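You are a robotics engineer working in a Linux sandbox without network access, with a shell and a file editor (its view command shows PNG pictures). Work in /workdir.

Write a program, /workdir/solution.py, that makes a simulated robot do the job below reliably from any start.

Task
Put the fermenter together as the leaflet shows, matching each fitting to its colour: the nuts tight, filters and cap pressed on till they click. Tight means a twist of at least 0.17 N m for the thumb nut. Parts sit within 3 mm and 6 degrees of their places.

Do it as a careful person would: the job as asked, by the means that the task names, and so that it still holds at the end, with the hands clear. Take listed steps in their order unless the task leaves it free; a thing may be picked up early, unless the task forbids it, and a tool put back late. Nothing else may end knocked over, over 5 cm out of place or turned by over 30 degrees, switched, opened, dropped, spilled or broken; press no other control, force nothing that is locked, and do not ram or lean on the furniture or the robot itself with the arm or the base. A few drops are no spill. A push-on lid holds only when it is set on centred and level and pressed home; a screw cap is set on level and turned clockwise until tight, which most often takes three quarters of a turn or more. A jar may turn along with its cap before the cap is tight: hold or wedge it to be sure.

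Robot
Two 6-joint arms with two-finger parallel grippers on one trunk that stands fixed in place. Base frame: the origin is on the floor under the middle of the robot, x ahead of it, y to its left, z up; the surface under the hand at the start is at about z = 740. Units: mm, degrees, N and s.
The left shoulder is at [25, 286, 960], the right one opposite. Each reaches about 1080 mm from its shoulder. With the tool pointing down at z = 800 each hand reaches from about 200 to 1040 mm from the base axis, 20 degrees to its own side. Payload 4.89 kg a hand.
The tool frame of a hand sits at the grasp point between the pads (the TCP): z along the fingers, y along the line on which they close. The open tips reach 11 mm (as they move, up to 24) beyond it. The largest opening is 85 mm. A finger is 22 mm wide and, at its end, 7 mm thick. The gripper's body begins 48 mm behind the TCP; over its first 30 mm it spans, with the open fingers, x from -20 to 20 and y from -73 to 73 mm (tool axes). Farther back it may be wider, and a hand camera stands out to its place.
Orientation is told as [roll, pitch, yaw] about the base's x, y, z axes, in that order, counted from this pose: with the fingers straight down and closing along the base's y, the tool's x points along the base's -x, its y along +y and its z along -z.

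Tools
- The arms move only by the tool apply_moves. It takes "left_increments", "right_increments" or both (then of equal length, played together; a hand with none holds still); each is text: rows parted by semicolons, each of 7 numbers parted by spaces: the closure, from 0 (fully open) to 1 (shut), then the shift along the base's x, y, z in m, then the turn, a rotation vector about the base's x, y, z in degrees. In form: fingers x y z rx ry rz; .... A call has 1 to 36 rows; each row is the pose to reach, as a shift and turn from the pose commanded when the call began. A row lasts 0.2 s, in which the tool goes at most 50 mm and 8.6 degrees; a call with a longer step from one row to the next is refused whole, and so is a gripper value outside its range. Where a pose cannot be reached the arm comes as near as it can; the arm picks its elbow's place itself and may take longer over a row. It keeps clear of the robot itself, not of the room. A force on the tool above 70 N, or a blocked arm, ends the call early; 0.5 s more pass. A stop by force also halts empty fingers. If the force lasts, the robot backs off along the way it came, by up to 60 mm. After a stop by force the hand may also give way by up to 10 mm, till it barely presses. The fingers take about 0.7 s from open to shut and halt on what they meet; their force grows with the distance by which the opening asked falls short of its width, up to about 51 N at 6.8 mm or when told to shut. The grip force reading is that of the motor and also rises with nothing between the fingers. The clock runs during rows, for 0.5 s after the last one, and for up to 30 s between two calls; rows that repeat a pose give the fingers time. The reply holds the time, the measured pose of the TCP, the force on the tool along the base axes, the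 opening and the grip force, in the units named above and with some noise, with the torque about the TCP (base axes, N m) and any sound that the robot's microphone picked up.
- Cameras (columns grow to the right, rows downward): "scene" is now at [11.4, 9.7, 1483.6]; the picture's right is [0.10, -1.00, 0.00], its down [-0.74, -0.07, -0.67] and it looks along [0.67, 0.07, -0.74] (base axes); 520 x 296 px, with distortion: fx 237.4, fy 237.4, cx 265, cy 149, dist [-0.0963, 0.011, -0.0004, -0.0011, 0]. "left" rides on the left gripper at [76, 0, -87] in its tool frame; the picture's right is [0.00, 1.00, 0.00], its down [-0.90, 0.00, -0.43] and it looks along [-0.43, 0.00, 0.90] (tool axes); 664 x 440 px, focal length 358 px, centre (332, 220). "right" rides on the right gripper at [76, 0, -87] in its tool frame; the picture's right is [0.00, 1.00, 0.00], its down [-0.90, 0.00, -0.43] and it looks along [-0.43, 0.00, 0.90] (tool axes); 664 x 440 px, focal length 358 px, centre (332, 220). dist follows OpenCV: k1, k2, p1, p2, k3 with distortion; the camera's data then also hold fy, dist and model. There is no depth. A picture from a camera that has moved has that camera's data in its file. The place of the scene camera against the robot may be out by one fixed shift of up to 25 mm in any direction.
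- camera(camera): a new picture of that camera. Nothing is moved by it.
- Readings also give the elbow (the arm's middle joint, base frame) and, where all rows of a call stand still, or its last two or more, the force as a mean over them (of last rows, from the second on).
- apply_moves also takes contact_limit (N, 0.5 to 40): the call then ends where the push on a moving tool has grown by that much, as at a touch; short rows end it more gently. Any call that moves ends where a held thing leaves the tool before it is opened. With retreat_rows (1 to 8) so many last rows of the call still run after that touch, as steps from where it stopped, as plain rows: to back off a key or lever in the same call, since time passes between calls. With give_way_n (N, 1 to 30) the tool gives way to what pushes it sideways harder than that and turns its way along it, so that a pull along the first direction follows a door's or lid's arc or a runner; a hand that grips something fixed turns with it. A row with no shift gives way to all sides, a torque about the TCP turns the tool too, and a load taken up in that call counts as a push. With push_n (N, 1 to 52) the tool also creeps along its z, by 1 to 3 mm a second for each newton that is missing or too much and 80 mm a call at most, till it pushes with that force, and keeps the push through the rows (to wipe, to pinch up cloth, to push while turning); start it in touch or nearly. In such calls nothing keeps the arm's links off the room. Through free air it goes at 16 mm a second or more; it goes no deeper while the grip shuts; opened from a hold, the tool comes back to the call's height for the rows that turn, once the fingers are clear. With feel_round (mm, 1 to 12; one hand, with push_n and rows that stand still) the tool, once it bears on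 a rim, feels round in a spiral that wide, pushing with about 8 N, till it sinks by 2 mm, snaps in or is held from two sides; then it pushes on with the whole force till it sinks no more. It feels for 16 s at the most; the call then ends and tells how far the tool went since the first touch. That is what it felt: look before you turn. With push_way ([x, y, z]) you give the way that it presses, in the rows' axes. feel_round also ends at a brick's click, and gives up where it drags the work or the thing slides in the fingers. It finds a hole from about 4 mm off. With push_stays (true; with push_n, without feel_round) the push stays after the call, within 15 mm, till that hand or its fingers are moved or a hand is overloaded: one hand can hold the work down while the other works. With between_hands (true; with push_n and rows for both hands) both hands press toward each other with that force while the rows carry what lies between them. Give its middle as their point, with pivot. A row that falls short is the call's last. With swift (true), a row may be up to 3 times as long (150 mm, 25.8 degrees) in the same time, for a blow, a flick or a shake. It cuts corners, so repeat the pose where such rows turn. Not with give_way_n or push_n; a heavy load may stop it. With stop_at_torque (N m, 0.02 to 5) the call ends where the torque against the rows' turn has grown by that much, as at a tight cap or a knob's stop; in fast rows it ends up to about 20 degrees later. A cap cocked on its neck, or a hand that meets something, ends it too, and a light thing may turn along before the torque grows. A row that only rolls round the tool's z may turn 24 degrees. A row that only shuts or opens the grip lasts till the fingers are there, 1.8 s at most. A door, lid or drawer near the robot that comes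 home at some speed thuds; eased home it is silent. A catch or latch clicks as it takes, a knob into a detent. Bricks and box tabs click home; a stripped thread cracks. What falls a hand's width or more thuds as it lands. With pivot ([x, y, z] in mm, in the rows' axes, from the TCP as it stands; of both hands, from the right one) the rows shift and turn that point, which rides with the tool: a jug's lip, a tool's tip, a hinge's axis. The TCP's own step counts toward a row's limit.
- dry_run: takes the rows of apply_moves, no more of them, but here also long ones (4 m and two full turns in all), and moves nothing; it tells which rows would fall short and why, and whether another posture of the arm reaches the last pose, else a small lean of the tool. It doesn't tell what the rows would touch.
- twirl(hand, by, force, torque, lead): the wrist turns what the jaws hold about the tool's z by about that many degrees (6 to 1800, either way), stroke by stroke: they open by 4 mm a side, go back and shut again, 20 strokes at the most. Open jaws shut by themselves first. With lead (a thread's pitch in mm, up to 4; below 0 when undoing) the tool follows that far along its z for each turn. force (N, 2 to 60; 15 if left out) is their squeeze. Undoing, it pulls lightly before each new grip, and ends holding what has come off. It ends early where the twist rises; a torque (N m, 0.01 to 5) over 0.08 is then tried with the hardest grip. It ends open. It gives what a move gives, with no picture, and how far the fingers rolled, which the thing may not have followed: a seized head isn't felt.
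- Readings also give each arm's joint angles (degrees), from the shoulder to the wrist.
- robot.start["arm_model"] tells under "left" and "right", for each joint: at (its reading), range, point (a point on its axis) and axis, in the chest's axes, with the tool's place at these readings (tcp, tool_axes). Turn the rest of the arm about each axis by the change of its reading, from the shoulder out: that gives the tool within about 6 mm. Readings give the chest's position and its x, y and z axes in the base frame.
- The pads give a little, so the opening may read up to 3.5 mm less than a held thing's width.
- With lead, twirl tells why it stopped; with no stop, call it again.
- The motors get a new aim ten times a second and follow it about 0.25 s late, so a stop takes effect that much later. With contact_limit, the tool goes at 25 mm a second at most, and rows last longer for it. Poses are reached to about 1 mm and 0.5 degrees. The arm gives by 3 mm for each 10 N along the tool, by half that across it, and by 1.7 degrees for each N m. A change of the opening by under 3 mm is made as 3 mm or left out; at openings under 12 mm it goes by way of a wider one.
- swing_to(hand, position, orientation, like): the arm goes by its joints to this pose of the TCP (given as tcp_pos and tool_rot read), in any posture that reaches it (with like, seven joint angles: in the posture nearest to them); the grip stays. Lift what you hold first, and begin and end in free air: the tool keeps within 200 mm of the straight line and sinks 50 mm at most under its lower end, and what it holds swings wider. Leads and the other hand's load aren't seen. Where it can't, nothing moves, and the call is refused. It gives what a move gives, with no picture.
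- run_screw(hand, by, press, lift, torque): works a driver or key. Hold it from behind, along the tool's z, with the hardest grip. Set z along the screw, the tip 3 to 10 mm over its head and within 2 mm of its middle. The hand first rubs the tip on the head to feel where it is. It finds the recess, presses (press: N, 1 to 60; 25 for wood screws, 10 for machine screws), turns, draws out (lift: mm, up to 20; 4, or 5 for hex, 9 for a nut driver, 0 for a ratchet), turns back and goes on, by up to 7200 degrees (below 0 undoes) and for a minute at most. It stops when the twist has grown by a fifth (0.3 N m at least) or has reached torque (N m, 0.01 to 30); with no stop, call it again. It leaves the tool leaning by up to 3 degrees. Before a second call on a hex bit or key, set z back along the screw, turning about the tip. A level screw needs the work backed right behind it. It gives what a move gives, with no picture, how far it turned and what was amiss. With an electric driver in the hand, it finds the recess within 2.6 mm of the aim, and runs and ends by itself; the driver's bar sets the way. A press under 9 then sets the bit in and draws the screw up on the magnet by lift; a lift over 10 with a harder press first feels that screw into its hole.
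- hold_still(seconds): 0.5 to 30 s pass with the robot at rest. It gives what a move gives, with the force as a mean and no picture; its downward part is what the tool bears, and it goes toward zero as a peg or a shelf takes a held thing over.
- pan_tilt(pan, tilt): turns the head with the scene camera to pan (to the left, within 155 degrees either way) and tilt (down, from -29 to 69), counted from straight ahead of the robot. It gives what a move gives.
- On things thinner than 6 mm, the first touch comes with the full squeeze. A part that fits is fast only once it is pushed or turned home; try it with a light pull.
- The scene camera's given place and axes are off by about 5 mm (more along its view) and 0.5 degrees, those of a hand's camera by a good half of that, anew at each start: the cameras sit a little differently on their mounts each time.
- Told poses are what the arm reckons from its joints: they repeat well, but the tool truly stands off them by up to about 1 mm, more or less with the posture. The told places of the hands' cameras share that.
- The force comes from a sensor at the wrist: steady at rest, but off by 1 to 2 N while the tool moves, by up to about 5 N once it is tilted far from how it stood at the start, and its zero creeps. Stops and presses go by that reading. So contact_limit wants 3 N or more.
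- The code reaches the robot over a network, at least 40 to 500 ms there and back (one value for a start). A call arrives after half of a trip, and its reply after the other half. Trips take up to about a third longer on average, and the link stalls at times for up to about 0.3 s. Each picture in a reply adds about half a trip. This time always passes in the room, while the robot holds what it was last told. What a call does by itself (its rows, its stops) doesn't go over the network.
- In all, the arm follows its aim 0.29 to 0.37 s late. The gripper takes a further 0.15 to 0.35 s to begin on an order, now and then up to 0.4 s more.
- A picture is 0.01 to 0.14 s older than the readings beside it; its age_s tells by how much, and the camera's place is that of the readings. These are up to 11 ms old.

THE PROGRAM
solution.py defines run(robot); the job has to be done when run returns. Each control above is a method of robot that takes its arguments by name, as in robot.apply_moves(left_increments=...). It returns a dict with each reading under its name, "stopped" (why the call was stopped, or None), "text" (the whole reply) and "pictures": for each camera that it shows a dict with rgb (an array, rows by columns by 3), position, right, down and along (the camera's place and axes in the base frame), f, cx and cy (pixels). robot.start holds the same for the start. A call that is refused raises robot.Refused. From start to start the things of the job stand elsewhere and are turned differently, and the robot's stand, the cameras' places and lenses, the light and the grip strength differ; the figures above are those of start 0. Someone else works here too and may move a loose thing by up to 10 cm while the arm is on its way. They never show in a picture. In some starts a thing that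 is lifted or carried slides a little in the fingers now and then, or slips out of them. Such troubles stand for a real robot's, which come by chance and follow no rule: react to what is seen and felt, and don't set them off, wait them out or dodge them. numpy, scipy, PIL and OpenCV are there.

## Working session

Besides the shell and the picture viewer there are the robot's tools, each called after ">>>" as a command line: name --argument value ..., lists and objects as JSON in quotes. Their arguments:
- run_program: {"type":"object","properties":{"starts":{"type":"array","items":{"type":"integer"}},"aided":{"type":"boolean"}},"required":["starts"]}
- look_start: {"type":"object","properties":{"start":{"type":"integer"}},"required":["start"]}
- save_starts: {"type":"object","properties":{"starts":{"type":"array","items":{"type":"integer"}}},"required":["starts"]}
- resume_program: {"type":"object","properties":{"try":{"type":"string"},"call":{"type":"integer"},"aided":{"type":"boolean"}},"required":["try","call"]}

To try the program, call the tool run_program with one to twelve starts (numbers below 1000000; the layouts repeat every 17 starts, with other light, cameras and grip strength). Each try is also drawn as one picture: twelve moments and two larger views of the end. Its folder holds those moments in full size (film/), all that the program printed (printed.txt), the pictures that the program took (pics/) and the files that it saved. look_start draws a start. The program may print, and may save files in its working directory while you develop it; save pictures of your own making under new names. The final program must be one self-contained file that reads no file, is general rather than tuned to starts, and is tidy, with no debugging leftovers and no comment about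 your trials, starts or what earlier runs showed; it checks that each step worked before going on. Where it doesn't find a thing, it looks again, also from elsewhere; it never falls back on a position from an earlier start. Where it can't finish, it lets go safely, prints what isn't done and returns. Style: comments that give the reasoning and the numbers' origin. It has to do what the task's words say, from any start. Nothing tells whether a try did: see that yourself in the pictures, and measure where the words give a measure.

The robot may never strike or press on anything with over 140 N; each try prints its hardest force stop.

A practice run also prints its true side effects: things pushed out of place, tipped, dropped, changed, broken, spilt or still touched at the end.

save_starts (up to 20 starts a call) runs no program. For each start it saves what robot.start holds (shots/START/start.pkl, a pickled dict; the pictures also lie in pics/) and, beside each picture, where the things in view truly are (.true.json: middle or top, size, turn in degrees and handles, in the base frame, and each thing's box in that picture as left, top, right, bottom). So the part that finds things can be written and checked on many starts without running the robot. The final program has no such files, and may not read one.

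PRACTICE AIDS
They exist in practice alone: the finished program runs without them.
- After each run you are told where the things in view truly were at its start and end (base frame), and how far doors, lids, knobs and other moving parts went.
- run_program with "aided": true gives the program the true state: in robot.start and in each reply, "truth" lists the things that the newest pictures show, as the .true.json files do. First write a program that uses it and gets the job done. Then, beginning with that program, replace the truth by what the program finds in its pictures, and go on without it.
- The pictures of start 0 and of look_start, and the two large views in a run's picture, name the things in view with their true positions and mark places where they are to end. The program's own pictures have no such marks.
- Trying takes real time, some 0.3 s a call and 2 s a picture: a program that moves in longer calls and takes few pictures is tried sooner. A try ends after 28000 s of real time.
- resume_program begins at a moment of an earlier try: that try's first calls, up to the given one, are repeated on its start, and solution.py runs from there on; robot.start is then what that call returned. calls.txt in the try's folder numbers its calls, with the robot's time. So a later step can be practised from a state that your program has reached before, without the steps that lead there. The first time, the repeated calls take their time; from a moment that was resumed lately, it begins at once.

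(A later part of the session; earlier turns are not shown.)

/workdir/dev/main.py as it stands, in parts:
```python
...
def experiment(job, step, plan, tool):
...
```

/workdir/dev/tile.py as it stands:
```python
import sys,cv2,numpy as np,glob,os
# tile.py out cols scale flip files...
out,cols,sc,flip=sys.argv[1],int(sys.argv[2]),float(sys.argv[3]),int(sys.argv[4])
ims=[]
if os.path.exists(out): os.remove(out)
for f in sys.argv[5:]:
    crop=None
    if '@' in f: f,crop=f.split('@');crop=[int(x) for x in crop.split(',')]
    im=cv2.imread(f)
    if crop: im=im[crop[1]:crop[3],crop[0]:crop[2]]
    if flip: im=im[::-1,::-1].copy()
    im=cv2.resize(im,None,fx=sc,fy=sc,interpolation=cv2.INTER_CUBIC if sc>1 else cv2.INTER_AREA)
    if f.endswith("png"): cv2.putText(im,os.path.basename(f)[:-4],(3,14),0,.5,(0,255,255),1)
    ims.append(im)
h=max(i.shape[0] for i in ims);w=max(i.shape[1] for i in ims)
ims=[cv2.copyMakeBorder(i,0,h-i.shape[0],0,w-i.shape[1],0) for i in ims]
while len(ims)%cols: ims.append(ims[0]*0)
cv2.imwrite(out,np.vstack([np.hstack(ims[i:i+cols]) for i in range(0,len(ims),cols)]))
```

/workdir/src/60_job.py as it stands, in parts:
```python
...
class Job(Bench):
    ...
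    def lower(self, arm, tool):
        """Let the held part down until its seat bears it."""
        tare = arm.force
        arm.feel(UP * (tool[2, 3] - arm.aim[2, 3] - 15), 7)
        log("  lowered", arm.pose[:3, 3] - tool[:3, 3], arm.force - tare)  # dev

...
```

>>> run_program --starts '[1,12,5]' --aided true

```text
start 1: the program ran to its end; ended at 1614 s after 966 calls; force stops 0; side effects: none; picture: runs/010_start1/film.png
truly, at the start (base frame, mm): fermenter stand middle [724.0, 47.0, 817.0], turned -101.0 degrees; glass vessel middle [752.0, 214.0, 795.0], turned -102.0 degrees; baffle cage middle [930.0, 315.0, 790.0], turned -6.0 degrees; stirrer middle [509.0, 152.0, 763.0], turned 113.0 degrees; gasket middle [582.0, 276.0, 750.0], turned 138.0 degrees; head plate middle [716.0, 458.0, 761.0], turned 103.0 degrees; exhaust cooler middle [736.0, -95.0, 876.0], turned -93.0 degrees; acidity probe middle [734.0, -139.0, 836.0], turned -93.0 degrees; sampling pipe middle [732.0, -183.0, 837.0], turned -93.0 degrees; temperature probe middle [730.0, -227.0, 835.0], turned -93.0 degrees; oxygen probe middle [728.0, -270.0, 836.0], turned -93.0 degrees; air pipe middle [725.0, -314.0, 827.0], turned -93.0 degrees; stirrer motor middle [461.0, -446.0, 788.0], turned -171.0 degrees; thumb nut middle [608.0, -252.0, 755.0], turned 31.0 degrees; thumb nut middle [532.0, -131.0, 755.0], turned 144.0 degrees; thumb nut middle [461.0, -148.0, 755.0], turned 52.0 degrees
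truly, at the end (base frame, mm): fermenter stand middle [724.0, 47.0, 817.0], turned -101.0 degrees; glass vessel middle [725.0, 47.0, 814.0], turned -103.0 degrees; baffle cage middle [724.0, 48.0, 814.0], turned -8.0 degrees; stirrer middle [724.0, 48.0, 844.0], turned 77.0 degrees; head plate middle [721.0, 48.0, 883.0], turned -101.0 degrees; exhaust cooler middle [757.0, 58.0, 900.0], turned -93.0 degrees; acidity probe middle [699.0, 70.0, 860.0], turned -63.0 degrees; sampling pipe middle [731.0, 81.0, 861.0], turned -55.0 degrees; temperature probe middle [718.0, 14.0, 859.0], turned -62.0 degrees; oxygen probe middle [692.0, 36.0, 860.0], turned -164.0 degrees; air pipe middle [750.0, 25.0, 851.0], turned -44.0 degrees; stirrer motor middle [725.0, 47.0, 922.0], turned -151.0 degrees; thumb nut middle [753.0, -19.0, 882.0], turned 16.0 degrees; thumb nut middle [776.0, 97.0, 882.0], turned 118.0 degrees; thumb nut middle [674.0, 99.0, 882.0], turned 29.0 degrees; thumb nut middle [658.0, 18.0, 882.0], turned -150.0 degrees
Setback: the air filter no longer lay where it had been seen.

start 12: the program ran to its end; ended at 1646 s after 1083 calls; force stops 0; side effects: none; picture: runs/010_start12/film.png
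truly, at the start (base frame, mm): fermenter stand middle [617.0, 190.0, 808.0], turned -87.0 degrees; glass vessel middle [615.0, 376.0, 787.0], turned -179.0 degrees; baffle cage middle [674.0, 593.0, 782.0], turned 82.0 degrees; stirrer middle [501.0, -155.0, 755.0], turned -27.0 degrees; gasket middle [439.0, 242.0, 742.0], turned 174.0 degrees; head plate middle [496.0, 634.0, 753.0], turned 60.0 degrees; exhaust cooler middle [764.0, 5.0, 868.0], turned -88.0 degrees; acidity probe middle [766.0, -39.0, 828.0], turned -88.0 degrees; sampling pipe middle [767.0, -83.0, 829.0], turned -88.0 degrees; temperature probe middle [769.0, -127.0, 827.0], turned -88.0 degrees; oxygen probe middle [770.0, -171.0, 828.0], turned -88.0 degrees; air pipe middle [772.0, -215.0, 819.0], turned -88.0 degrees; stirrer motor middle [521.0, -51.0, 780.0], turned 159.0 degrees; thumb nut middle [476.0, 113.0, 746.0], turned 99.0 degrees; thumb nut middle [548.0, -272.0, 746.0], turned 103.0 degrees; thumb nut middle [611.0, -109.0, 746.0], turned -171.0 degrees
truly, at the end (base frame, mm): fermenter stand middle [616.0, 190.0, 808.0], turned -88.0 degrees; glass vessel middle [615.0, 190.0, 806.0], turned -176.0 degrees; baffle cage middle [614.0, 190.0, 806.0], turned -4.0 degrees; head plate middle [613.0, 190.0, 875.0], turned -88.0 degrees; exhaust cooler middle [646.0, 209.0, 892.0], turned -77.0 degrees; acidity probe middle [587.0, 206.0, 852.0], turned -44.0 degrees; sampling pipe middle [615.0, 224.0, 854.0], turned -46.0 degrees; temperature probe middle [618.0, 156.0, 851.0], turned -53.0 degrees; oxygen probe middle [587.0, 172.0, 852.0], turned -145.0 degrees; air pipe middle [647.0, 175.0, 843.0], turned -36.0 degrees; stirrer motor middle [617.0, 190.0, 914.0],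 turned -158.0 degrees; thumb nut middle [655.0, 250.0, 874.0], turned -132.0 degrees; thumb nut middle [555.0, 228.0, 875.0], turned 155.0 degrees; thumb nut middle [559.0, 146.0, 874.0], turned -68.0 degrees; thumb nut middle [660.0, 132.0, 873.0], turned -124.0 degrees; air filter middle [648.0, 174.0, 924.0], turned -118.0 degrees

start 5: the program ran to its end; ended at 1631 s after 1009 calls; force stops 0; side effects: none; picture: runs/010_start5/film.png
truly, at the start (base frame, mm): fermenter stand middle [612.0, 140.0, 810.0], turned -85.0 degrees; glass vessel middle [683.0, 325.0, 788.0], turned -78.0 degrees; baffle cage middle [673.0, 472.0, 783.0], turned -19.0 degrees; stirrer middle [447.0, -324.0, 756.0], turned 113.0 degrees; gasket middle [427.0, 175.0, 743.0], turned -20.0 degrees; head plate middle [513.0, 421.0, 754.0], turned -72.0 degrees; exhaust cooler middle [704.0, -53.0, 869.0], turned -90.0 degrees; acidity probe middle [704.0, -97.0, 829.0], turned -90.0 degrees; sampling pipe middle [705.0, -141.0, 830.0], turned -90.0 degrees; temperature probe middle [705.0, -185.0, 828.0], turned -90.0 degrees; oxygen probe middle [705.0, -229.0, 829.0], turned -90.0 degrees; air pipe middle [706.0, -273.0, 820.0], turned -90.0 degrees; stirrer motor middle [910.0, -202.0, 781.0], turned -167.0 degrees; thumb nut middle [440.0, 3.0, 748.0], turned -179.0 degrees; thumb nut middle [577.0, -353.0, 748.0], turned -167.0 degrees; thumb nut middle [719.0, -361.0, 748.0], turned 132.0 degrees
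truly, at the end (base frame, mm): fermenter stand middle [611.0, 139.0, 810.0], turned -85.0 degrees; glass vessel middle [611.0, 140.0, 808.0], turned -93.0 degrees; baffle cage middle [610.0, 141.0, 808.0], turned -8.0 degrees; stirrer middle [610.0, 140.0, 838.0], turned -84.0 degrees; head plate middle [608.0, 139.0, 876.0], turned -85.0 degrees; exhaust cooler middle [640.0, 159.0, 893.0], turned -74.0 degrees; acidity probe middle [580.0, 154.0, 853.0], turned -65.0 degrees; sampling pipe middle [609.0, 173.0, 854.0], turned -34.0 degrees; temperature probe middle [614.0, 106.0, 852.0], turned -48.0 degrees; oxygen probe middle [583.0, 120.0, 853.0], turned -144.0 degrees; air pipe middle [642.0, 125.0, 844.0], turned -25.0 degrees; stirrer motor middle [611.0, 140.0, 915.0], turned -152.0 degrees; thumb nut middle [549.0, 175.0, 876.0], turned -108.0 degrees; thumb nut middle [647.0, 202.0, 875.0], turned -140.0 degrees; thumb nut middle [556.0, 93.0, 875.0], turned -163.0 degrees; thumb nut middle [657.0, 84.0, 875.0], turned 154.0 degrees
```

```bash
cd /workdir/runs && sed -n '/step 5 /,/step 6 /p' 010_start1/log.txt | cut -c1-200; for s in 1 12 5; do echo "--- $s"; sed -n '/step 5 /,/step 9 /p' 010_start$s/log.txt | awk '/nut height/{printf "%s ",$5} /lowered|feel/{printf "\n%s ",substr($0,1,330)}'; echo; grep -E 'torques|\] plate|\] \[' 010_start$s/log.txt | cut -c1-170 | head -$((s==1?24:0)); done; tail -1 010_start1/log.txt; grep 'step 18' 010_start*/log.txt
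```

```text
[148 282s] === step 5 nut real 296
[148 282s] plan nut [ 609.  -251.7  754.1] left cost 1.0 open 35 | yaw -40 lean 0 slack 50 | yaw -21 lean 0 slack 76 [753.1 -18.1 874.2]
[151 289s]   refit nut 0.79 [-0.  -0.6 -0.6] [0. 0. 0.]
[154 293s]   refit nut 0.88 [ 0.4 -0.  -0.6] [0. 0. 0.]
[160 301s]   gripped 23.00 24 [ 0.1  0.1 -0. ]
[164 308s]   hold 0.79 0.83 [-1.1 -0.1  1. ] [ 0.1  0.8 -0. ] 23.00 [ 0.3 -0.3 -0.3]
[164 308s]   refit head plate 0.81 [ 0.6 -0.1 -0.3] [ 0.  0. -0.]
[169 314s]   lowered [-0.2 -0.4 11.2] [ 0.7 -0.6  0. ]
[170 319s] feel [ 2.  -1.1  2.9] [ 1.2 -2.4  4.1] ['the left tool went since the first touch: [1.4, -0.7, -7.5]', 'stopped in row 3 (left hand): it sank and bears again, or is held from two sides; the
[175 326s] nut height 4.73 132.93 0.82 plate 122.07 0.11
[179 334s] stroke [-0.3 -0.5  0.2] [ 0.3 -0.4 -0.1] [ 0.5 -0.3  0.1] 23.00 []
[185 342s] nut height 3.97 132.02 0.81 plate 122.04 0.06
[189 349s] stroke [-2.2  0.1  0.8] [ 0.1 -0.3  0. ] [-0.5  0.7  0.3] 23.00 []
[195 357s] nut height 3.21 131.39 0.82 plate 122.23 0.10
[199 365s] stroke [-2.   0.3  0.6] [-3.9  0.2  0.5] [-0.1 -0.7  0. ] 23.00 []
[205 373s] nut height 2.32 130.49 0.82 plate 122.10 0.08
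[209 380s] stroke [-0.7 -0.3  0.4] [-0.2 -0.6  0.4] [ 0.2 -0.3  0.2] 23.00 []
[215 388s] nut height 1.56 129.60 0.80 plate 122.09 0.05
[219 396s] stroke [-1.7 -0.1  0.7] [-3.3  0.4  0.3] [0.2 0.2 0.1] 23.00 []
[225 404s] nut height 0.89 128.93 0.81 plate 122.20 0.17
[231 415s]   refit nut 0.89 [ 1.4 -1.9 -0.4] [ 0.4  1.  -0. ]
[231 415s]   seated [ 1.1  1.9 -2.6] 0.51
[231 415s] === step 6 nut real 508
--- 1

[169 314s]   lowered [-0.2 -0.4 11.2] [ 0.7 -0.6  0. ] 
[170 319s] feel [ 2.  -1.1  2.9] [ 1.2 -2.4  4.1] ['the left tool went since the first touch: [1.4, -0.7, -7.5]', 'stopped in row 3 (left hand): it sank and bears again, or is held from two sides; the commanded pose is now the measured one'] 4.73 3.97 3.21 2.32 1.56 0.89 
[251 443s]   lowered [ 1.  -0.3  9.8] [ 0.1 -0.9  0.8] 
[252 462s] feel [ 1.8 -0.7  2.7] [ 0.7 -0.4  4.7] ['the left tool went since the first touch: [0.1, 0.0, -0.6]'] 4.53 3.82 2.99 2.19 1.31 1.82 1.01 0.04 
[353 619s]   lowered [ 0.7 -0.5  6.6] [ 0.   0.7 -0.4] 6.04 5.38 4.23 3.62 2.70 1.77 0.82 
[445 764s]   lowered [1.4 0.3 2.1] [3.2 0.2 1.8] 6.03 5.31 4.37 3.66 2.84 2.02 1.17 0.27 
[35 82s]   refit stirrer 0.62 [-0.5  1.   0.4] [-0.2  0.4 -1.1]
[35 82s]   refit leaflet 0.86 [-0.3 -0.   0.3] [0.  0.  0.1]
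[35 82s]   refit stand 0.73 [-0.3  0.1  0.1] [ 0.  0. -0.]
[35 82s]   refit head plate 0.75 [-0.  -0.1  0.1] [0. 0. 0.]
[35 82s]   refit gasket 0.84 [ 0.5 -0.3 -0. ] [0. 0. 0.]
[35 82s]   refit vessel 0.73 [0.4 0.  0.3] [0. 0. 0.]
[35 82s]   refit cage 0.69 [ 0.1  0.2 -0.1] [ 0.   0.  -0.4]
[35 82s]   refit holder 0.77 [-0.3 -0.2  0.1] [0. 0. 0.]
[35 82s]   refit stirrer 0.52 [ 0.2  0.1 -0.3] [ 0.1 -0.2  0.4]
[35 82s]   refit motor 0.71 [-0.   0.1 -0.2] [0. 0. 0.]
[35 82s]   refit nut 0.84 [ 0.1  0.3 -0.2] [0. 0. 0.]
[35 82s]   refit nut 0.83 [ 0.2 -0.6 -0.5] [0. 0. 0.]
[35 82s]   refit nut 0.80 [ 0.3 -0.4 -0.5] [0. 0. 0.]
[35 82s]   refit nut 0.74 [-0.4 -0.2 -0.1] [0. 0. 0.]
[35 82s]   refit exhaust cooler 0.78 [0.  0.  0.4] [0. 0. 0.]
[35 82s]   refit air filter 0.59 [ 0.8 -0.  -0.1] [0.4 0.2 0.4]
[35 82s]   refit exhaust filter 0.60 [ 0.1 -0.5 -0.4] [-0.1 -0.   0.1]
[35 82s]   refit acidity probe 0.64 [-0.5 -0.4  0.3] [0. 0. 0.]
[35 82s]   refit air pipe 0.67 [-0.3  0.  -0.3] [0. 0. 0.]
[35 82s]   refit oxygen probe 0.63 [-0.6 -0.  -0.2] [0. 0. 0.]
[35 82s]   refit sampling pipe 0.74 [ 0.2 -0.1 -0. ] [0. 0. 0.]
[35 82s]   refit temperature probe 0.67 [ 0.2 -0.2 -0.2] [0. 0. 0.]
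[35 82s]   refit cap 0.74 [-0.2  0.1 -0.2] [0. 0. 0.]
[38 93s]   refit vessel 0.63 [-0.2 -0.1  0.2] [0. 0. 0.]
--- 12

[197 331s]   lowered [ 0.1 -1.2  7.7] [-0.1 -0.6 -0.4] 
[198 334s] feel [ 0.5 -2.   3.1] [ 0.2 -2.   3. ] ['the left tool went since the first touch: [0.2, -0.9, -6.8]', 'stopped in row 3 (left hand): it sank and bears again, or is held from two sides; the commanded pose is now the measured one'] 5.19 4.29 3.51 2.70 1.91 1.04 0.12 
[287 464s]   lowered [0.9 0.  3.6] [ 0.6 -0.3  0.2] 5.00 4.36 3.45 2.68 1.81 0.96 
[369 581s]   lowered [ 1.1 -0.1 10.4] [ 1.1 -0.3 -0.4] 
[370 584s] feel [ 1.6 -0.5  3.5] [0.8 0.9 3.3] ['the left tool went since the first touch: [0.7, -0.2, -7.0]', 'stopped in row 3 (left hand): it sank and bears again, or is held from two sides; the commanded pose is now the measured one'] 5.22 4.52 3.67 2.77 1.92 1.18 0.26 
[463 718s]   lowered [ 0.2  0.1 11. ] [0.8 0.2 0.1] 
[464 722s] feel [1.7 0.8 2.9] [1.5 0.4 3.8] ['the right tool went since the first touch: [0.9, 0.6, -7.4]', 'stopped in row 3 (right hand): it sank and bears again, or is held from two sides; the commanded pose is now the measured one'] 5.40 4.52 3.65 2.74 1.95 1.01 0.26 
--- 5

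[183 318s]   lowered [ 0.8 -0.1 10.8] [2.  0.6 1.1] 
[184 323s] feel [1.9 0.3 3.5] [2.3 0.9 4. ] ['the left tool went since the first touch: [1.1, 0.5, -7.3]', 'stopped in row 3 (left hand): it sank and bears again, or is held from two sides; the commanded pose is now the measured one'] 5.84 4.97 4.21 3.33 2.57 1.79 0.84 
[274 461s]   lowered [1.3 0.6 5.8] [-0.1  0.6 -1.9] 5.58 4.79 4.04 3.21 2.30 1.45 0.73 
[361 602s]   lowered [-0.3  0.1 12.5] [0.4 0.  0.4] 
[362 606s] feel [1.1 1.3 4.2] [0.1 0.6 3.9] ['the right tool went since the first touch: [1.4, 1.4, -8.4]', 'stopped in row 3 (right hand): it sank and bears again, or is held from two sides; the commanded pose is now the measured one'] 4.93 4.16 3.55 2.62 1.84 1.15 0.26 
[451 745s]   lowered [ 0.4  0.7 11.1] [0.  0.6 0.8] 
[452 749s] feel [2.3 2.4 2.9] [-0.6  2.2  4.2] ['the right tool went since the first touch: [1.3, 1.8, -8.0]', 'stopped in row 3 (right hand): it sank and bears again, or is held from two sides; the commanded pose is now the measured one'] 4.93 4.14 3.34 2.51 1.59 0.68 
[966 1614s] END
010_start1/log.txt:[941 1571s] === step 18 motor real 2391
010_start12/log.txt:[1057 1610s] === step 18 motor real 2594
010_start5/log.txt:[985 1593s] === step 18 motor real 2550
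```

```bash
cd /workdir/runs && sed -n '/step 9 /,$p' 010_start1/log.txt | grep -E 'plan|hold|lowered|seated|press' | cut -c1-190 | sed 's/stopped in row.*as was asked[^'"'"']*/STOP/'; for s in 12 5; do sed -n '/step 15 /,$p' 010_start$s/log.txt | grep -E 'lowered|seated|press' | sed 's/stopped in row[^'"'"']*/STOP/'| cut -c1-190 ; done; cd ..; python3 dev/tile.py v/a.png 3 0.9 1 $(for s in 1 12 5; do ls runs/010_start$s/p0*.png runs/010_start$s/p1*.png 2>/dev/null | tail -1; done)
```

```text
[704 1152s] plan temperature probe [ 730.5 -226.4  880.8] right cost 1.0 open 29 | yaw 50 lean 0 slack 197 | yaw 79 lean 0 slack 103 [717.2  13.8 884.6]
[718 1173s]   hold 0.61 0.66 [ 0.2  0.  -0. ] [ 0.  0. -0.] 17.60 [ 0.8 -2.1 -1.1]
[721 1181s]   lowered [ 0.2  0.7 -2.5] [-0.4  0.1  2.1]
[726 1190s]   seated [-0.1  1.4 -2.4] 0.54
[726 1190s] plan oxygen probe [ 728.2 -270.5  884. ] right cost 1.1 open 29 | yaw 60 lean 0 slack 208 | yaw -11 lean 0 slack 109 [692.3  36.5 884.4]
[742 1214s]   hold 0.66 0.66 [0.6 0.  0.3] [ 0.1  0.4 -0. ] 17.90 [ 0.5 -1.7 -0.4]
[747 1224s]   lowered [ 0.8 -0.3 -2.7] [0.1 1.  2.5]
[752 1232s]   seated [-1.6  1.7 -3.7] 1.43
[752 1232s] plan acidity probe [ 734.9 -138.4  884.4] right cost 1.2 open 29 | yaw 80 lean 0 slack 163 | yaw 109 lean 0 slack 84 [698.9  69.4 884.5]
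[767 1254s]   hold 0.66 0.67 [0.4 0.1 0.5] [-0.6 -0.1 -0. ] 17.60 [ 0.6 -2.3 -0. ]
[770 1262s]   lowered [ 0.5  0.1 -1.7] [ 0.3 -0.7  1.2]
[775 1271s]   seated [-0.5  2.4 -2.5] 0.66
[775 1271s] plan sampling pipe [ 732.6 -182.4  879. ] right cost 1.9 open 29 | yaw 10 lean 0 slack 183 | yaw 49 lean 0 slack 56 [730.4  81.3 884.3]
[790 1294s]   hold 0.73 0.72 [0.3 0.  0.6] [-0.  -0.5 -0. ] 17.60 [ 0.4 -2.3 -0.2]
[793 1302s]   lowered [ 0.4  0.5 -2.2] [ 0.  -0.1  1.2]
[798 1309s]   seated [-0.6  1.5 -3. ] 1.30
[798 1309s] plan exhaust cooler [736.3 -94.7 890.9] left cost 0.7 open 31 | yaw -30 lean 0 slack 44 | yaw -31 lean 0 slack 100 [756.9  59.  884. ]
[815 1338s]   hold 0.52 0.56 [ 0.7 -0.   0.5] [-0.3 -2.  -0. ] 19.90 [ 0.   0.  -0.1]
[817 1342s]   lowered [-0.  -0.3 -0.2] [0.4 0.1 2.6]
[822 1349s]   seated [ 0.1 -2.7 -0. ] 1.98
[822 1349s] plan air pipe [ 726.1 -314.5  878.8] right cost 4.1 open 25 | yaw -0 lean 0 slack 220 | yaw 49 lean 0 slack 69 [750.7  25.5 883.9]
[838 1377s]   hold 0.69 0.68 [0.2 0.  0.3] [-0.4 -0.5 -0. ] 17.90 [ 0.1 -2.  -0.1]
[843 1387s]   lowered [ 0.3  0.2 -2.2] [ 0.  -0.4  2.5]
[848 1395s]   seated [-0.3  1.1 -2.8] 0.88
[848 1395s] plan cap [ 815.1 -192.2  754.3] right cost 1.9 open 27 | yaw 130 lean 0 slack 129 | yaw -21 lean 0 slack 48 [732.8  81.6 910.9]
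[862 1421s]   hold 0.75 0.76 [0.3 0.  0.3] [-0.1 -0.7 -0. ] 15.60 [ 0.8 -2.8  0.3]
[864 1424s]   lowered [-0.3  0.1  3.1] [-0.2  0.7  1.9]
[865 1426s] press 12 [-0.3  0.2  3.1] [ 1.  -1.6  1.6] ["STOP's line, 
[866 1428s] press 20 [-0.5  0.1  2. ] [ 1.2 -2.4  1.6] ['heard: snap', "STOP
[867 1431s] press 30 [-0.1  0.2 -3. ] [-0.9 -2.8  0.9] ["STOP's line,
[868 1434s] press 40 [-0.1  0.2 -3.5] [ 0.4 -2.6  2.9] ["STOP's line,
[873 1442s]   seated [ 1.6  0.6 -1.8] 0.60
[873 1442s] plan exhaust filter [ 454.7 -260.1  756.1] right cost 5.6 open 33 | yaw 97 lean 30 slack 514 | yaw -71 lean -60 slack 86 [754.5  59.3 935.8]
[888 1468s]   hold 0.50 0.62 [ 6.3 -0.2 -6.8] [0.1 1.8 0.1] 21.80 [-1.8 -5.4 -0.9]
[890 1471s]   lowered [-0.1 -0.  13.4] [ 0.   0.1 -0.7]
[891 1473s] press 12 [ 0.5 -0.5  7.8] [-1.6 -4.9  0.4] ["STOP's line, 
[892 1475s] press 20 [ 0.  -0.4  6.5] [-1.5 -3.3 -1.1] ['heard: snap', "STOP
[893 1478s] press 30 [ 0.6 -1.1  6.2] [-2.5 -4.8  2.3] ["STOP's line, 
[894 1481s] press 40 [ 1.  -1.2 -1.8] [-4.7 -7.2 34.1] [] []
[899 1491s]   seated [ 0.   1.2 -1.2] 0.96
[899 1491s] plan air filter [557.6  35.  756.7] left cost 5.6 open 33 | yaw -58 lean 30 slack 408 | yaw -131 lean -60 slack 129 [751.6  25.6 911.1]
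[910 1514s] plan air filter [619.   90.1 756.3] left cost 6.1 open 33 | yaw -60 lean 30 slack 381 | yaw -131 lean -60 slack 129 [751.6  25.6 911.1]
[927 1545s]   hold 0.62 0.58 [0.5 0.2 0.4] [-0.   0.1 -0. ] 21.80 [-0.9  0.3 -0.9]
[932 1551s]   lowered [0.6 0.3 0.7] [0.5 0.9 0. ]
[933 1553s] press 12 [ 0.4 -0.   0.6] [-0.4  1.2  0.6] ["STOP's line, a
[934 1555s] press 20 [ 0.4 -0.3  0.4] [-0.2  1.6  0.8] ["STOP's line, a
[935 1557s] press 30 [ 0.2 -0.3 -0.4] [-0.7  1.6  1.7] ["STOP's line, 
[936 1561s] press 40 [ 0.1 -0.6 -5.7] [-2.4  5.1 36. ] [] []
[941 1571s]   seated [ 0.6 -1.2 -3.5] 1.61
[941 1571s] plan motor [ 461.3 -446.3  788.1] right cost 1.1 open 45 | yaw -20 lean 0 slack 508 | yaw -1 lean 0 slack 64 [724.8  47.8 881.9]
[956 1596s]   hold 0.84 0.83 [ 1.   0.  -0.9] [-0.2  0.7  0. ] 33.50 [-0.4 -3.9 -2.1]
[961 1606s]   lowered [ 0.4  0.3 -3.1] [ 0.5  0.1 -0.1]
[966 1614s]   seated [-0.8  0.9 -2.7] 0.37
[990 1503s]   lowered [-0.2 -0.1  3.2] [-0.3 -0.2  1.7]
[991 1504s] press 12 [ 0.1 -0.2  3.2] [-2.2  0.6  2.7] ["STOP's line, as far along as the tool got"] []
[992 1506s] press 20 [ 0.3 -0.   3.5] [-2.   0.5  2.7] ["STOP's line, as far along as the tool got"] []
[993 1509s] press 30 [ 0.8 -0.2 -1.9] [-2.  -0.2  2.7] ['heard: snap', "STOP's line, as far along as the tool got"] []
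[994 1512s] press 40 [ 0.9 -0.2 -2.2] [-3.   0.3  4.7] ["STOP's line, as far along as the tool got"] []
[999 1518s]   seated [-0.4 -0.4 -0.4] 0.39
[1018 1545s]   lowered [-0.4  0.1  1.2] [-0.1  0.2  2.2]
[1019 1547s] press 12 [-0.7  0.1  1.2] [-1.3  3.1  5.2] ["STOP's line, as far along as the tool got"] []
[1020 1548s] press 20 [-0.1  0.3  1. ] [-1.1  2.6  6.9] ["STOP's line, as far along as the tool got"] []
[1021 1551s] press 30 [ 0.   0.2 -9.9] [-1.7  2.9  4.8] ['heard: snap', "STOP's line, as far along as the tool got"] []
[1022 1554s] press 40 [  0.3   0.1 -11.7] [-2.5  3.   3. ] ["STOP's line, as far along as the tool got"] []
[1027 1562s]   seated [ 2.9 -1.4 -8.7] 2.52
[1048 1591s]   lowered [-0.1 -0.2  9.3] [0.  0.6 0. ]
[1049 1593s] press 12 [ 0.2 -0.8  2.1] [-1.8 -3.8  2.1] ["STOP's line, as far along as the tool got"] []
[1050 1595s] press 20 [ 0.1 -0.8  1.1] [-3.2 -4.   0.2] ['heard: snap', "STOP's line, as far along as the tool got"] []
[1051 1597s] press 30 [ 0.3 -0.8  0.2] [-1.1 -4.1  1.4] ["STOP's line, as far along as the tool got"] []
[1052 1600s] press 40 [ 0.2 -1.1 -7.8] [-7.4 -0.8 38.4] [] []
[1057 1610s]   seated [-1.1 -1.8 -6.4] 2.12
[1078 1639s]   lowered [ 0.5 -0.1 -2.4] [0.5 0.5 0.2]
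[1083 1646s]   seated [ 0.5 -0.6 -2.4] 0.56
[915 1470s]   lowered [-0.1  0.3 10.5] [ 0.3 -0.4 -0.6]
[916 1471s] press 12 [0.1 0.3 9.4] [-1.  -0.3 -0.4] ['heard: snap', "STOP's line, as far along as the tool got"] []
[917 1474s] press 20 [-0.1  0.5  2.7] [-1.4 -0.4  0.6] ["STOP's line, as far along as the tool got"] []
[918 1477s] press 30 [-0.1  0.6  0.2] [-0.7 -0.7  0.2] ["STOP's line, as far along as the tool got"] []
[919 1480s] press 40 [ 0.4  0.5 -3.7] [-5.3 -4.9 36.6] [] []
[924 1488s]   seated [ 1.7  0.4 -1.5] 0.20
[946 1523s]   lowered [-0.  -0.2  7.7] [-0.4 -0.5  0.7]
[947 1525s] press 12 [0.2 0.1 1.6] [-0.5  4.6 -1.1] ["STOP's line, as far along as the tool got"] []
[948 1527s] press 20 [-0.   0.4  0.2] [-0.5  5.4 -1.6] ['heard: snap', "STOP's line, as far along as the tool got"] []
[949 1529s] press 30 [ 0.5  0.2 -1. ] [-0.6  5.  -2.5] ["STOP's line, as far along as the tool got"] []
[950 1532s] press 40 [ 1.1  0.  -9.8] [-2.9  3.3 32.9] [] []
[955 1543s]   seated [ 2.6  0.9 -7.1] 1.29
[976 1574s]   lowered [-0.2  0.1  8.8] [-0.1 -0.7 -0.7]
[977 1576s] press 12 [0.2 0.4 7.3] [-0.7  3.  -0.3] ["STOP's line, as far along as the tool got"] []
[978 1578s] press 20 [ 0.4 -0.1  1.5] [-1.   2.5  3.3] ["STOP's line, as far along as the tool got"] []
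[979 1582s] press 30 [ 0.3  0.4 -8.3] [ 0.9  6.2 29.3] ['heard: snap'] []
[980 1585s] press 40 [  0.3   0.7 -14.6] [-0.3  9.  65. ] [] []
[985 1593s]   seated [  3.3  -2.3 -11.9] 2.34
[1004 1624s]   lowered [ 0.   0.1 -2.3] [0.2 1.2 0.4]
[1009 1631s]   seated [-0.7 -0.3 -2.1] 0.26
```

View /workdir/v/a.png

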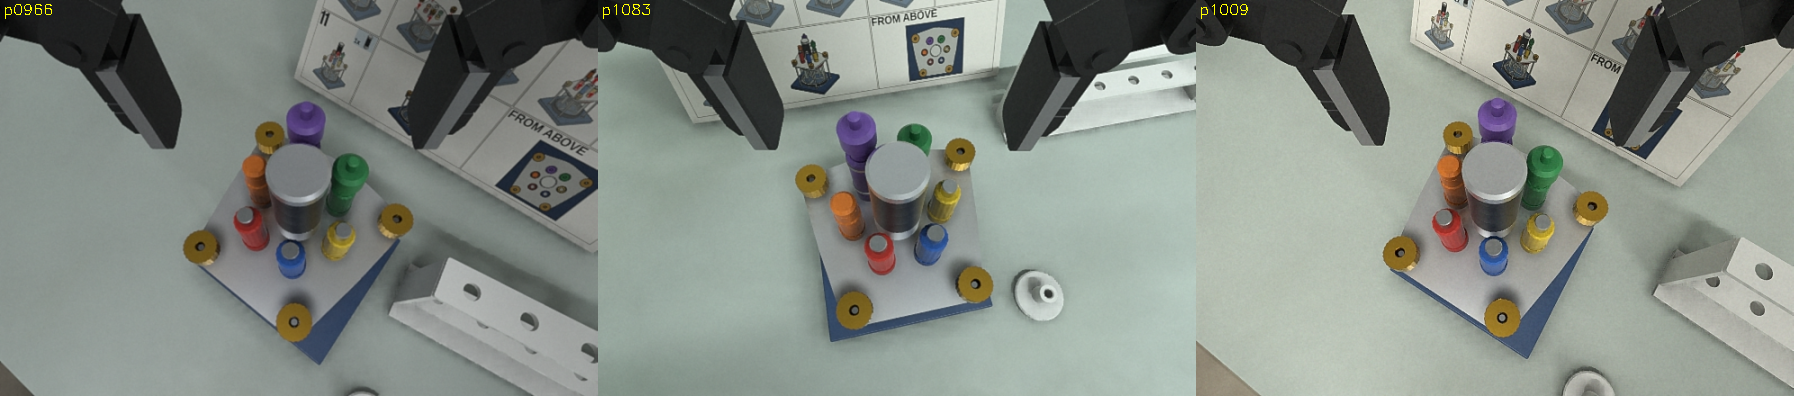

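```bash
cd /workdir
cd runs; for s in 1 5; do grep -E 's\] (torques|plate|\[)' 010_start$s/log.txt | cut -d']' -f2- | cut -c1-130 | sed 's/  */ /g'; done; grep -A1 -E '^#(93[2-6]) ' 010_start1/raw.txt | grep time_s | cut -c1-190; grep -h heard 010_start*/raw.txt | grep -o 'heard: [^|]*' | cut -c1-40 | sort | uniq -c; grep -h heard 010_start1/raw.txt | head -1 | rev | cut -c1-60 | rev
```

```text
 torques [ 0. 0. -0.2 0.1 -0.1 0.1 -0.2 0. -0.2 0. -0.1 -0.1 -0.2 0. -0.2] [3.4 1.4 0.5]
 torques [ 0.1 -0.1 -0.2 0. -0.3 -0.1 -0.1 -0.3 -0.2 -0.1 -0.1 -0.1 -0.1 -0.1 0. ] [3.8 1.1 0.4]
 torques [-0.1 0.1 0.2 1.5 3.7] [-0.3 0.9 2.1]
 plate 122.44 0.13
 torques [1.1 1.4 2. 3.8] [-3.2 -0.2 0.4]
 plate 122.53 0.15
 torques [ 0. -0.2 -0.1 0. 0. 0. -0.3 -0.2 0.1 0. -0.1 0. -0.2 0. -0.3] [0.1 3. 0.9]
 torques [ 0. -0.2 -0.3 2.4 3.7] [-1.7 0.2 0.7]
 plate 122.42 0.08
 torques [0.2 0.3 1.2 1.9 3.8] [ 0.9 -1.8 0.6]
 plate 122.11 0.54
 torques [2.5 3.3] [2.7 1. 1.2]
 plate 122.82 0.35
 torques [2.9 2.7 2.6 0.7 3.2] [-0.9 0.5 1.3]
 plate 122.38 0.18
 torques [1.8 3.2] [-1.7 0.1 1. ]
 plate 122.43 0.07
 torques [3.4] [ 0.6 -2.4 0.2]
 plate 121.86 0.25
 torques [0.5 0.1 0. 0.4 0.3 0.4 0.3 0.4 0.4 0.3 0.4 0.3 0.3 0.4 0.4] [ 1.6 2.2 -0.4]
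 torques [0.1 0. 0.4 0.5 0.6 0.6 0.8 0.7 0.8 1. 1.1 1.5 2. 2.7 3.1] [-0.7 2.3 0.2]
 plate 122.33 0.80
 torques [0.6 0.7 0.8 0.9 1.1 1.1 1.1 1. 1.1 0.2 0.1 1.3 0.7 0.9 1. ] [-5.1 2. 0.1]
 torques [ 0.5 -0.5 0.7 0.7 2.9 4.9] [-1.6 4.9 -0.4]
 plate 121.74 0.52
 torques [0.2 0.2 0.1 0.2 0.2 0.1 0.3 0.1 0.2 0.1 0.2 0.2 0.2 0.3 0.9] [ 2.4 -2.4 0.5]
 torques [1.9 3.1] [-0.4 3.5 0.3]
 plate 122.16 0.33
 torques [ 0.1 0.4 0.3 0.2 0.2 0.2 0.2 0.2 0. 0. 0.1 0.2 0.1 -0.2 -0.1] [-2. 0.8 -3.1]
 torques [ 0.2 0.2 -0.1 0. 0.1 0.2 0.1 0. 0.1 0. 0.1 0.1 0.2 0. -0.3] [-1.5 0. -3.5]
 torques [0.6 2.5 3.4] [-0.7 1.3 0.6]
 plate 121.73 0.21
 torques [1. 2. 4.4] [-0.9 -1. 0.5]
 plate 121.13 0.18
 torques [2.8 0.8 3.3] [-2.9 -0.2 0.9]
 plate 121.83 0.13
 torques [2.9 2.5 1.1 2.8 1.8 0.5 2.7 0.2 1.2 3.5] [-1.6 3.4 -0.4]
 plate 121.90 0.21
 torques [1. 3.9] [2.7 5.8 0.5]
 plate 121.84 0.26
time_s: 1551.2 | tcp_pos: [740.6, 13.9, 940.0] | tool_rot: [0.1, 60.4, -130.5] | contact_force: [-0.6, 0.9, -1.2] | ft_torque: [0.06, -0.14, -0.15] | finger_gap: 21.8 | gripper_force: 41.5 |
time_s: 1552.8 | tcp_pos: [740.4, 13.6, 939.9] | tool_rot: [0.1, 60.6, -130.5] | contact_force: [-0.4, 1.2, 0.6] | ft_torque: [0.12, -0.17, -0.16] | finger_gap: 21.8 | gripper_force: 41.6 | 
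time_s: 1554.9 | tcp_pos: [740.4, 13.3, 939.7] | tool_rot: [0.5, 60.9, -130.1] | contact_force: [-0.2, 1.6, 0.8] | ft_torque: [0.13, -0.17, -0.14] | finger_gap: 21.8 | gripper_force: 42.3 | 
time_s: 1557.4 | tcp_pos: [740.2, 13.3, 938.9] | tool_rot: [0.9, 61.0, -129.5] | contact_force: [-0.7, 1.6, 1.7] | ft_torque: [0.09, -0.2, -0.18] | finger_gap: 21.8 | gripper_force: 42.2 | j
time_s: 1560.6 | tcp_pos: [740.1, 13.0, 933.6] | tool_rot: [0.8, 61.4, -130.0] | contact_force: [-2.4, 5.1, 36.0] | ft_torque: [0.4, -0.08, -0.17] | finger_gap: 21.4 | gripper_force: 41.6 | 
      8 heard: snap 
      1 heard: snap STOP=None ['heard']bash: rev: command not found
bash: rev: command not found
```

```bash
cd /workdir && python3 dev/tile.py v/a.png 6 0.8 0 $(ls runs/010_start1/o*.jpg | tail -n 22 | head -18)
```

```text
(no output)
```

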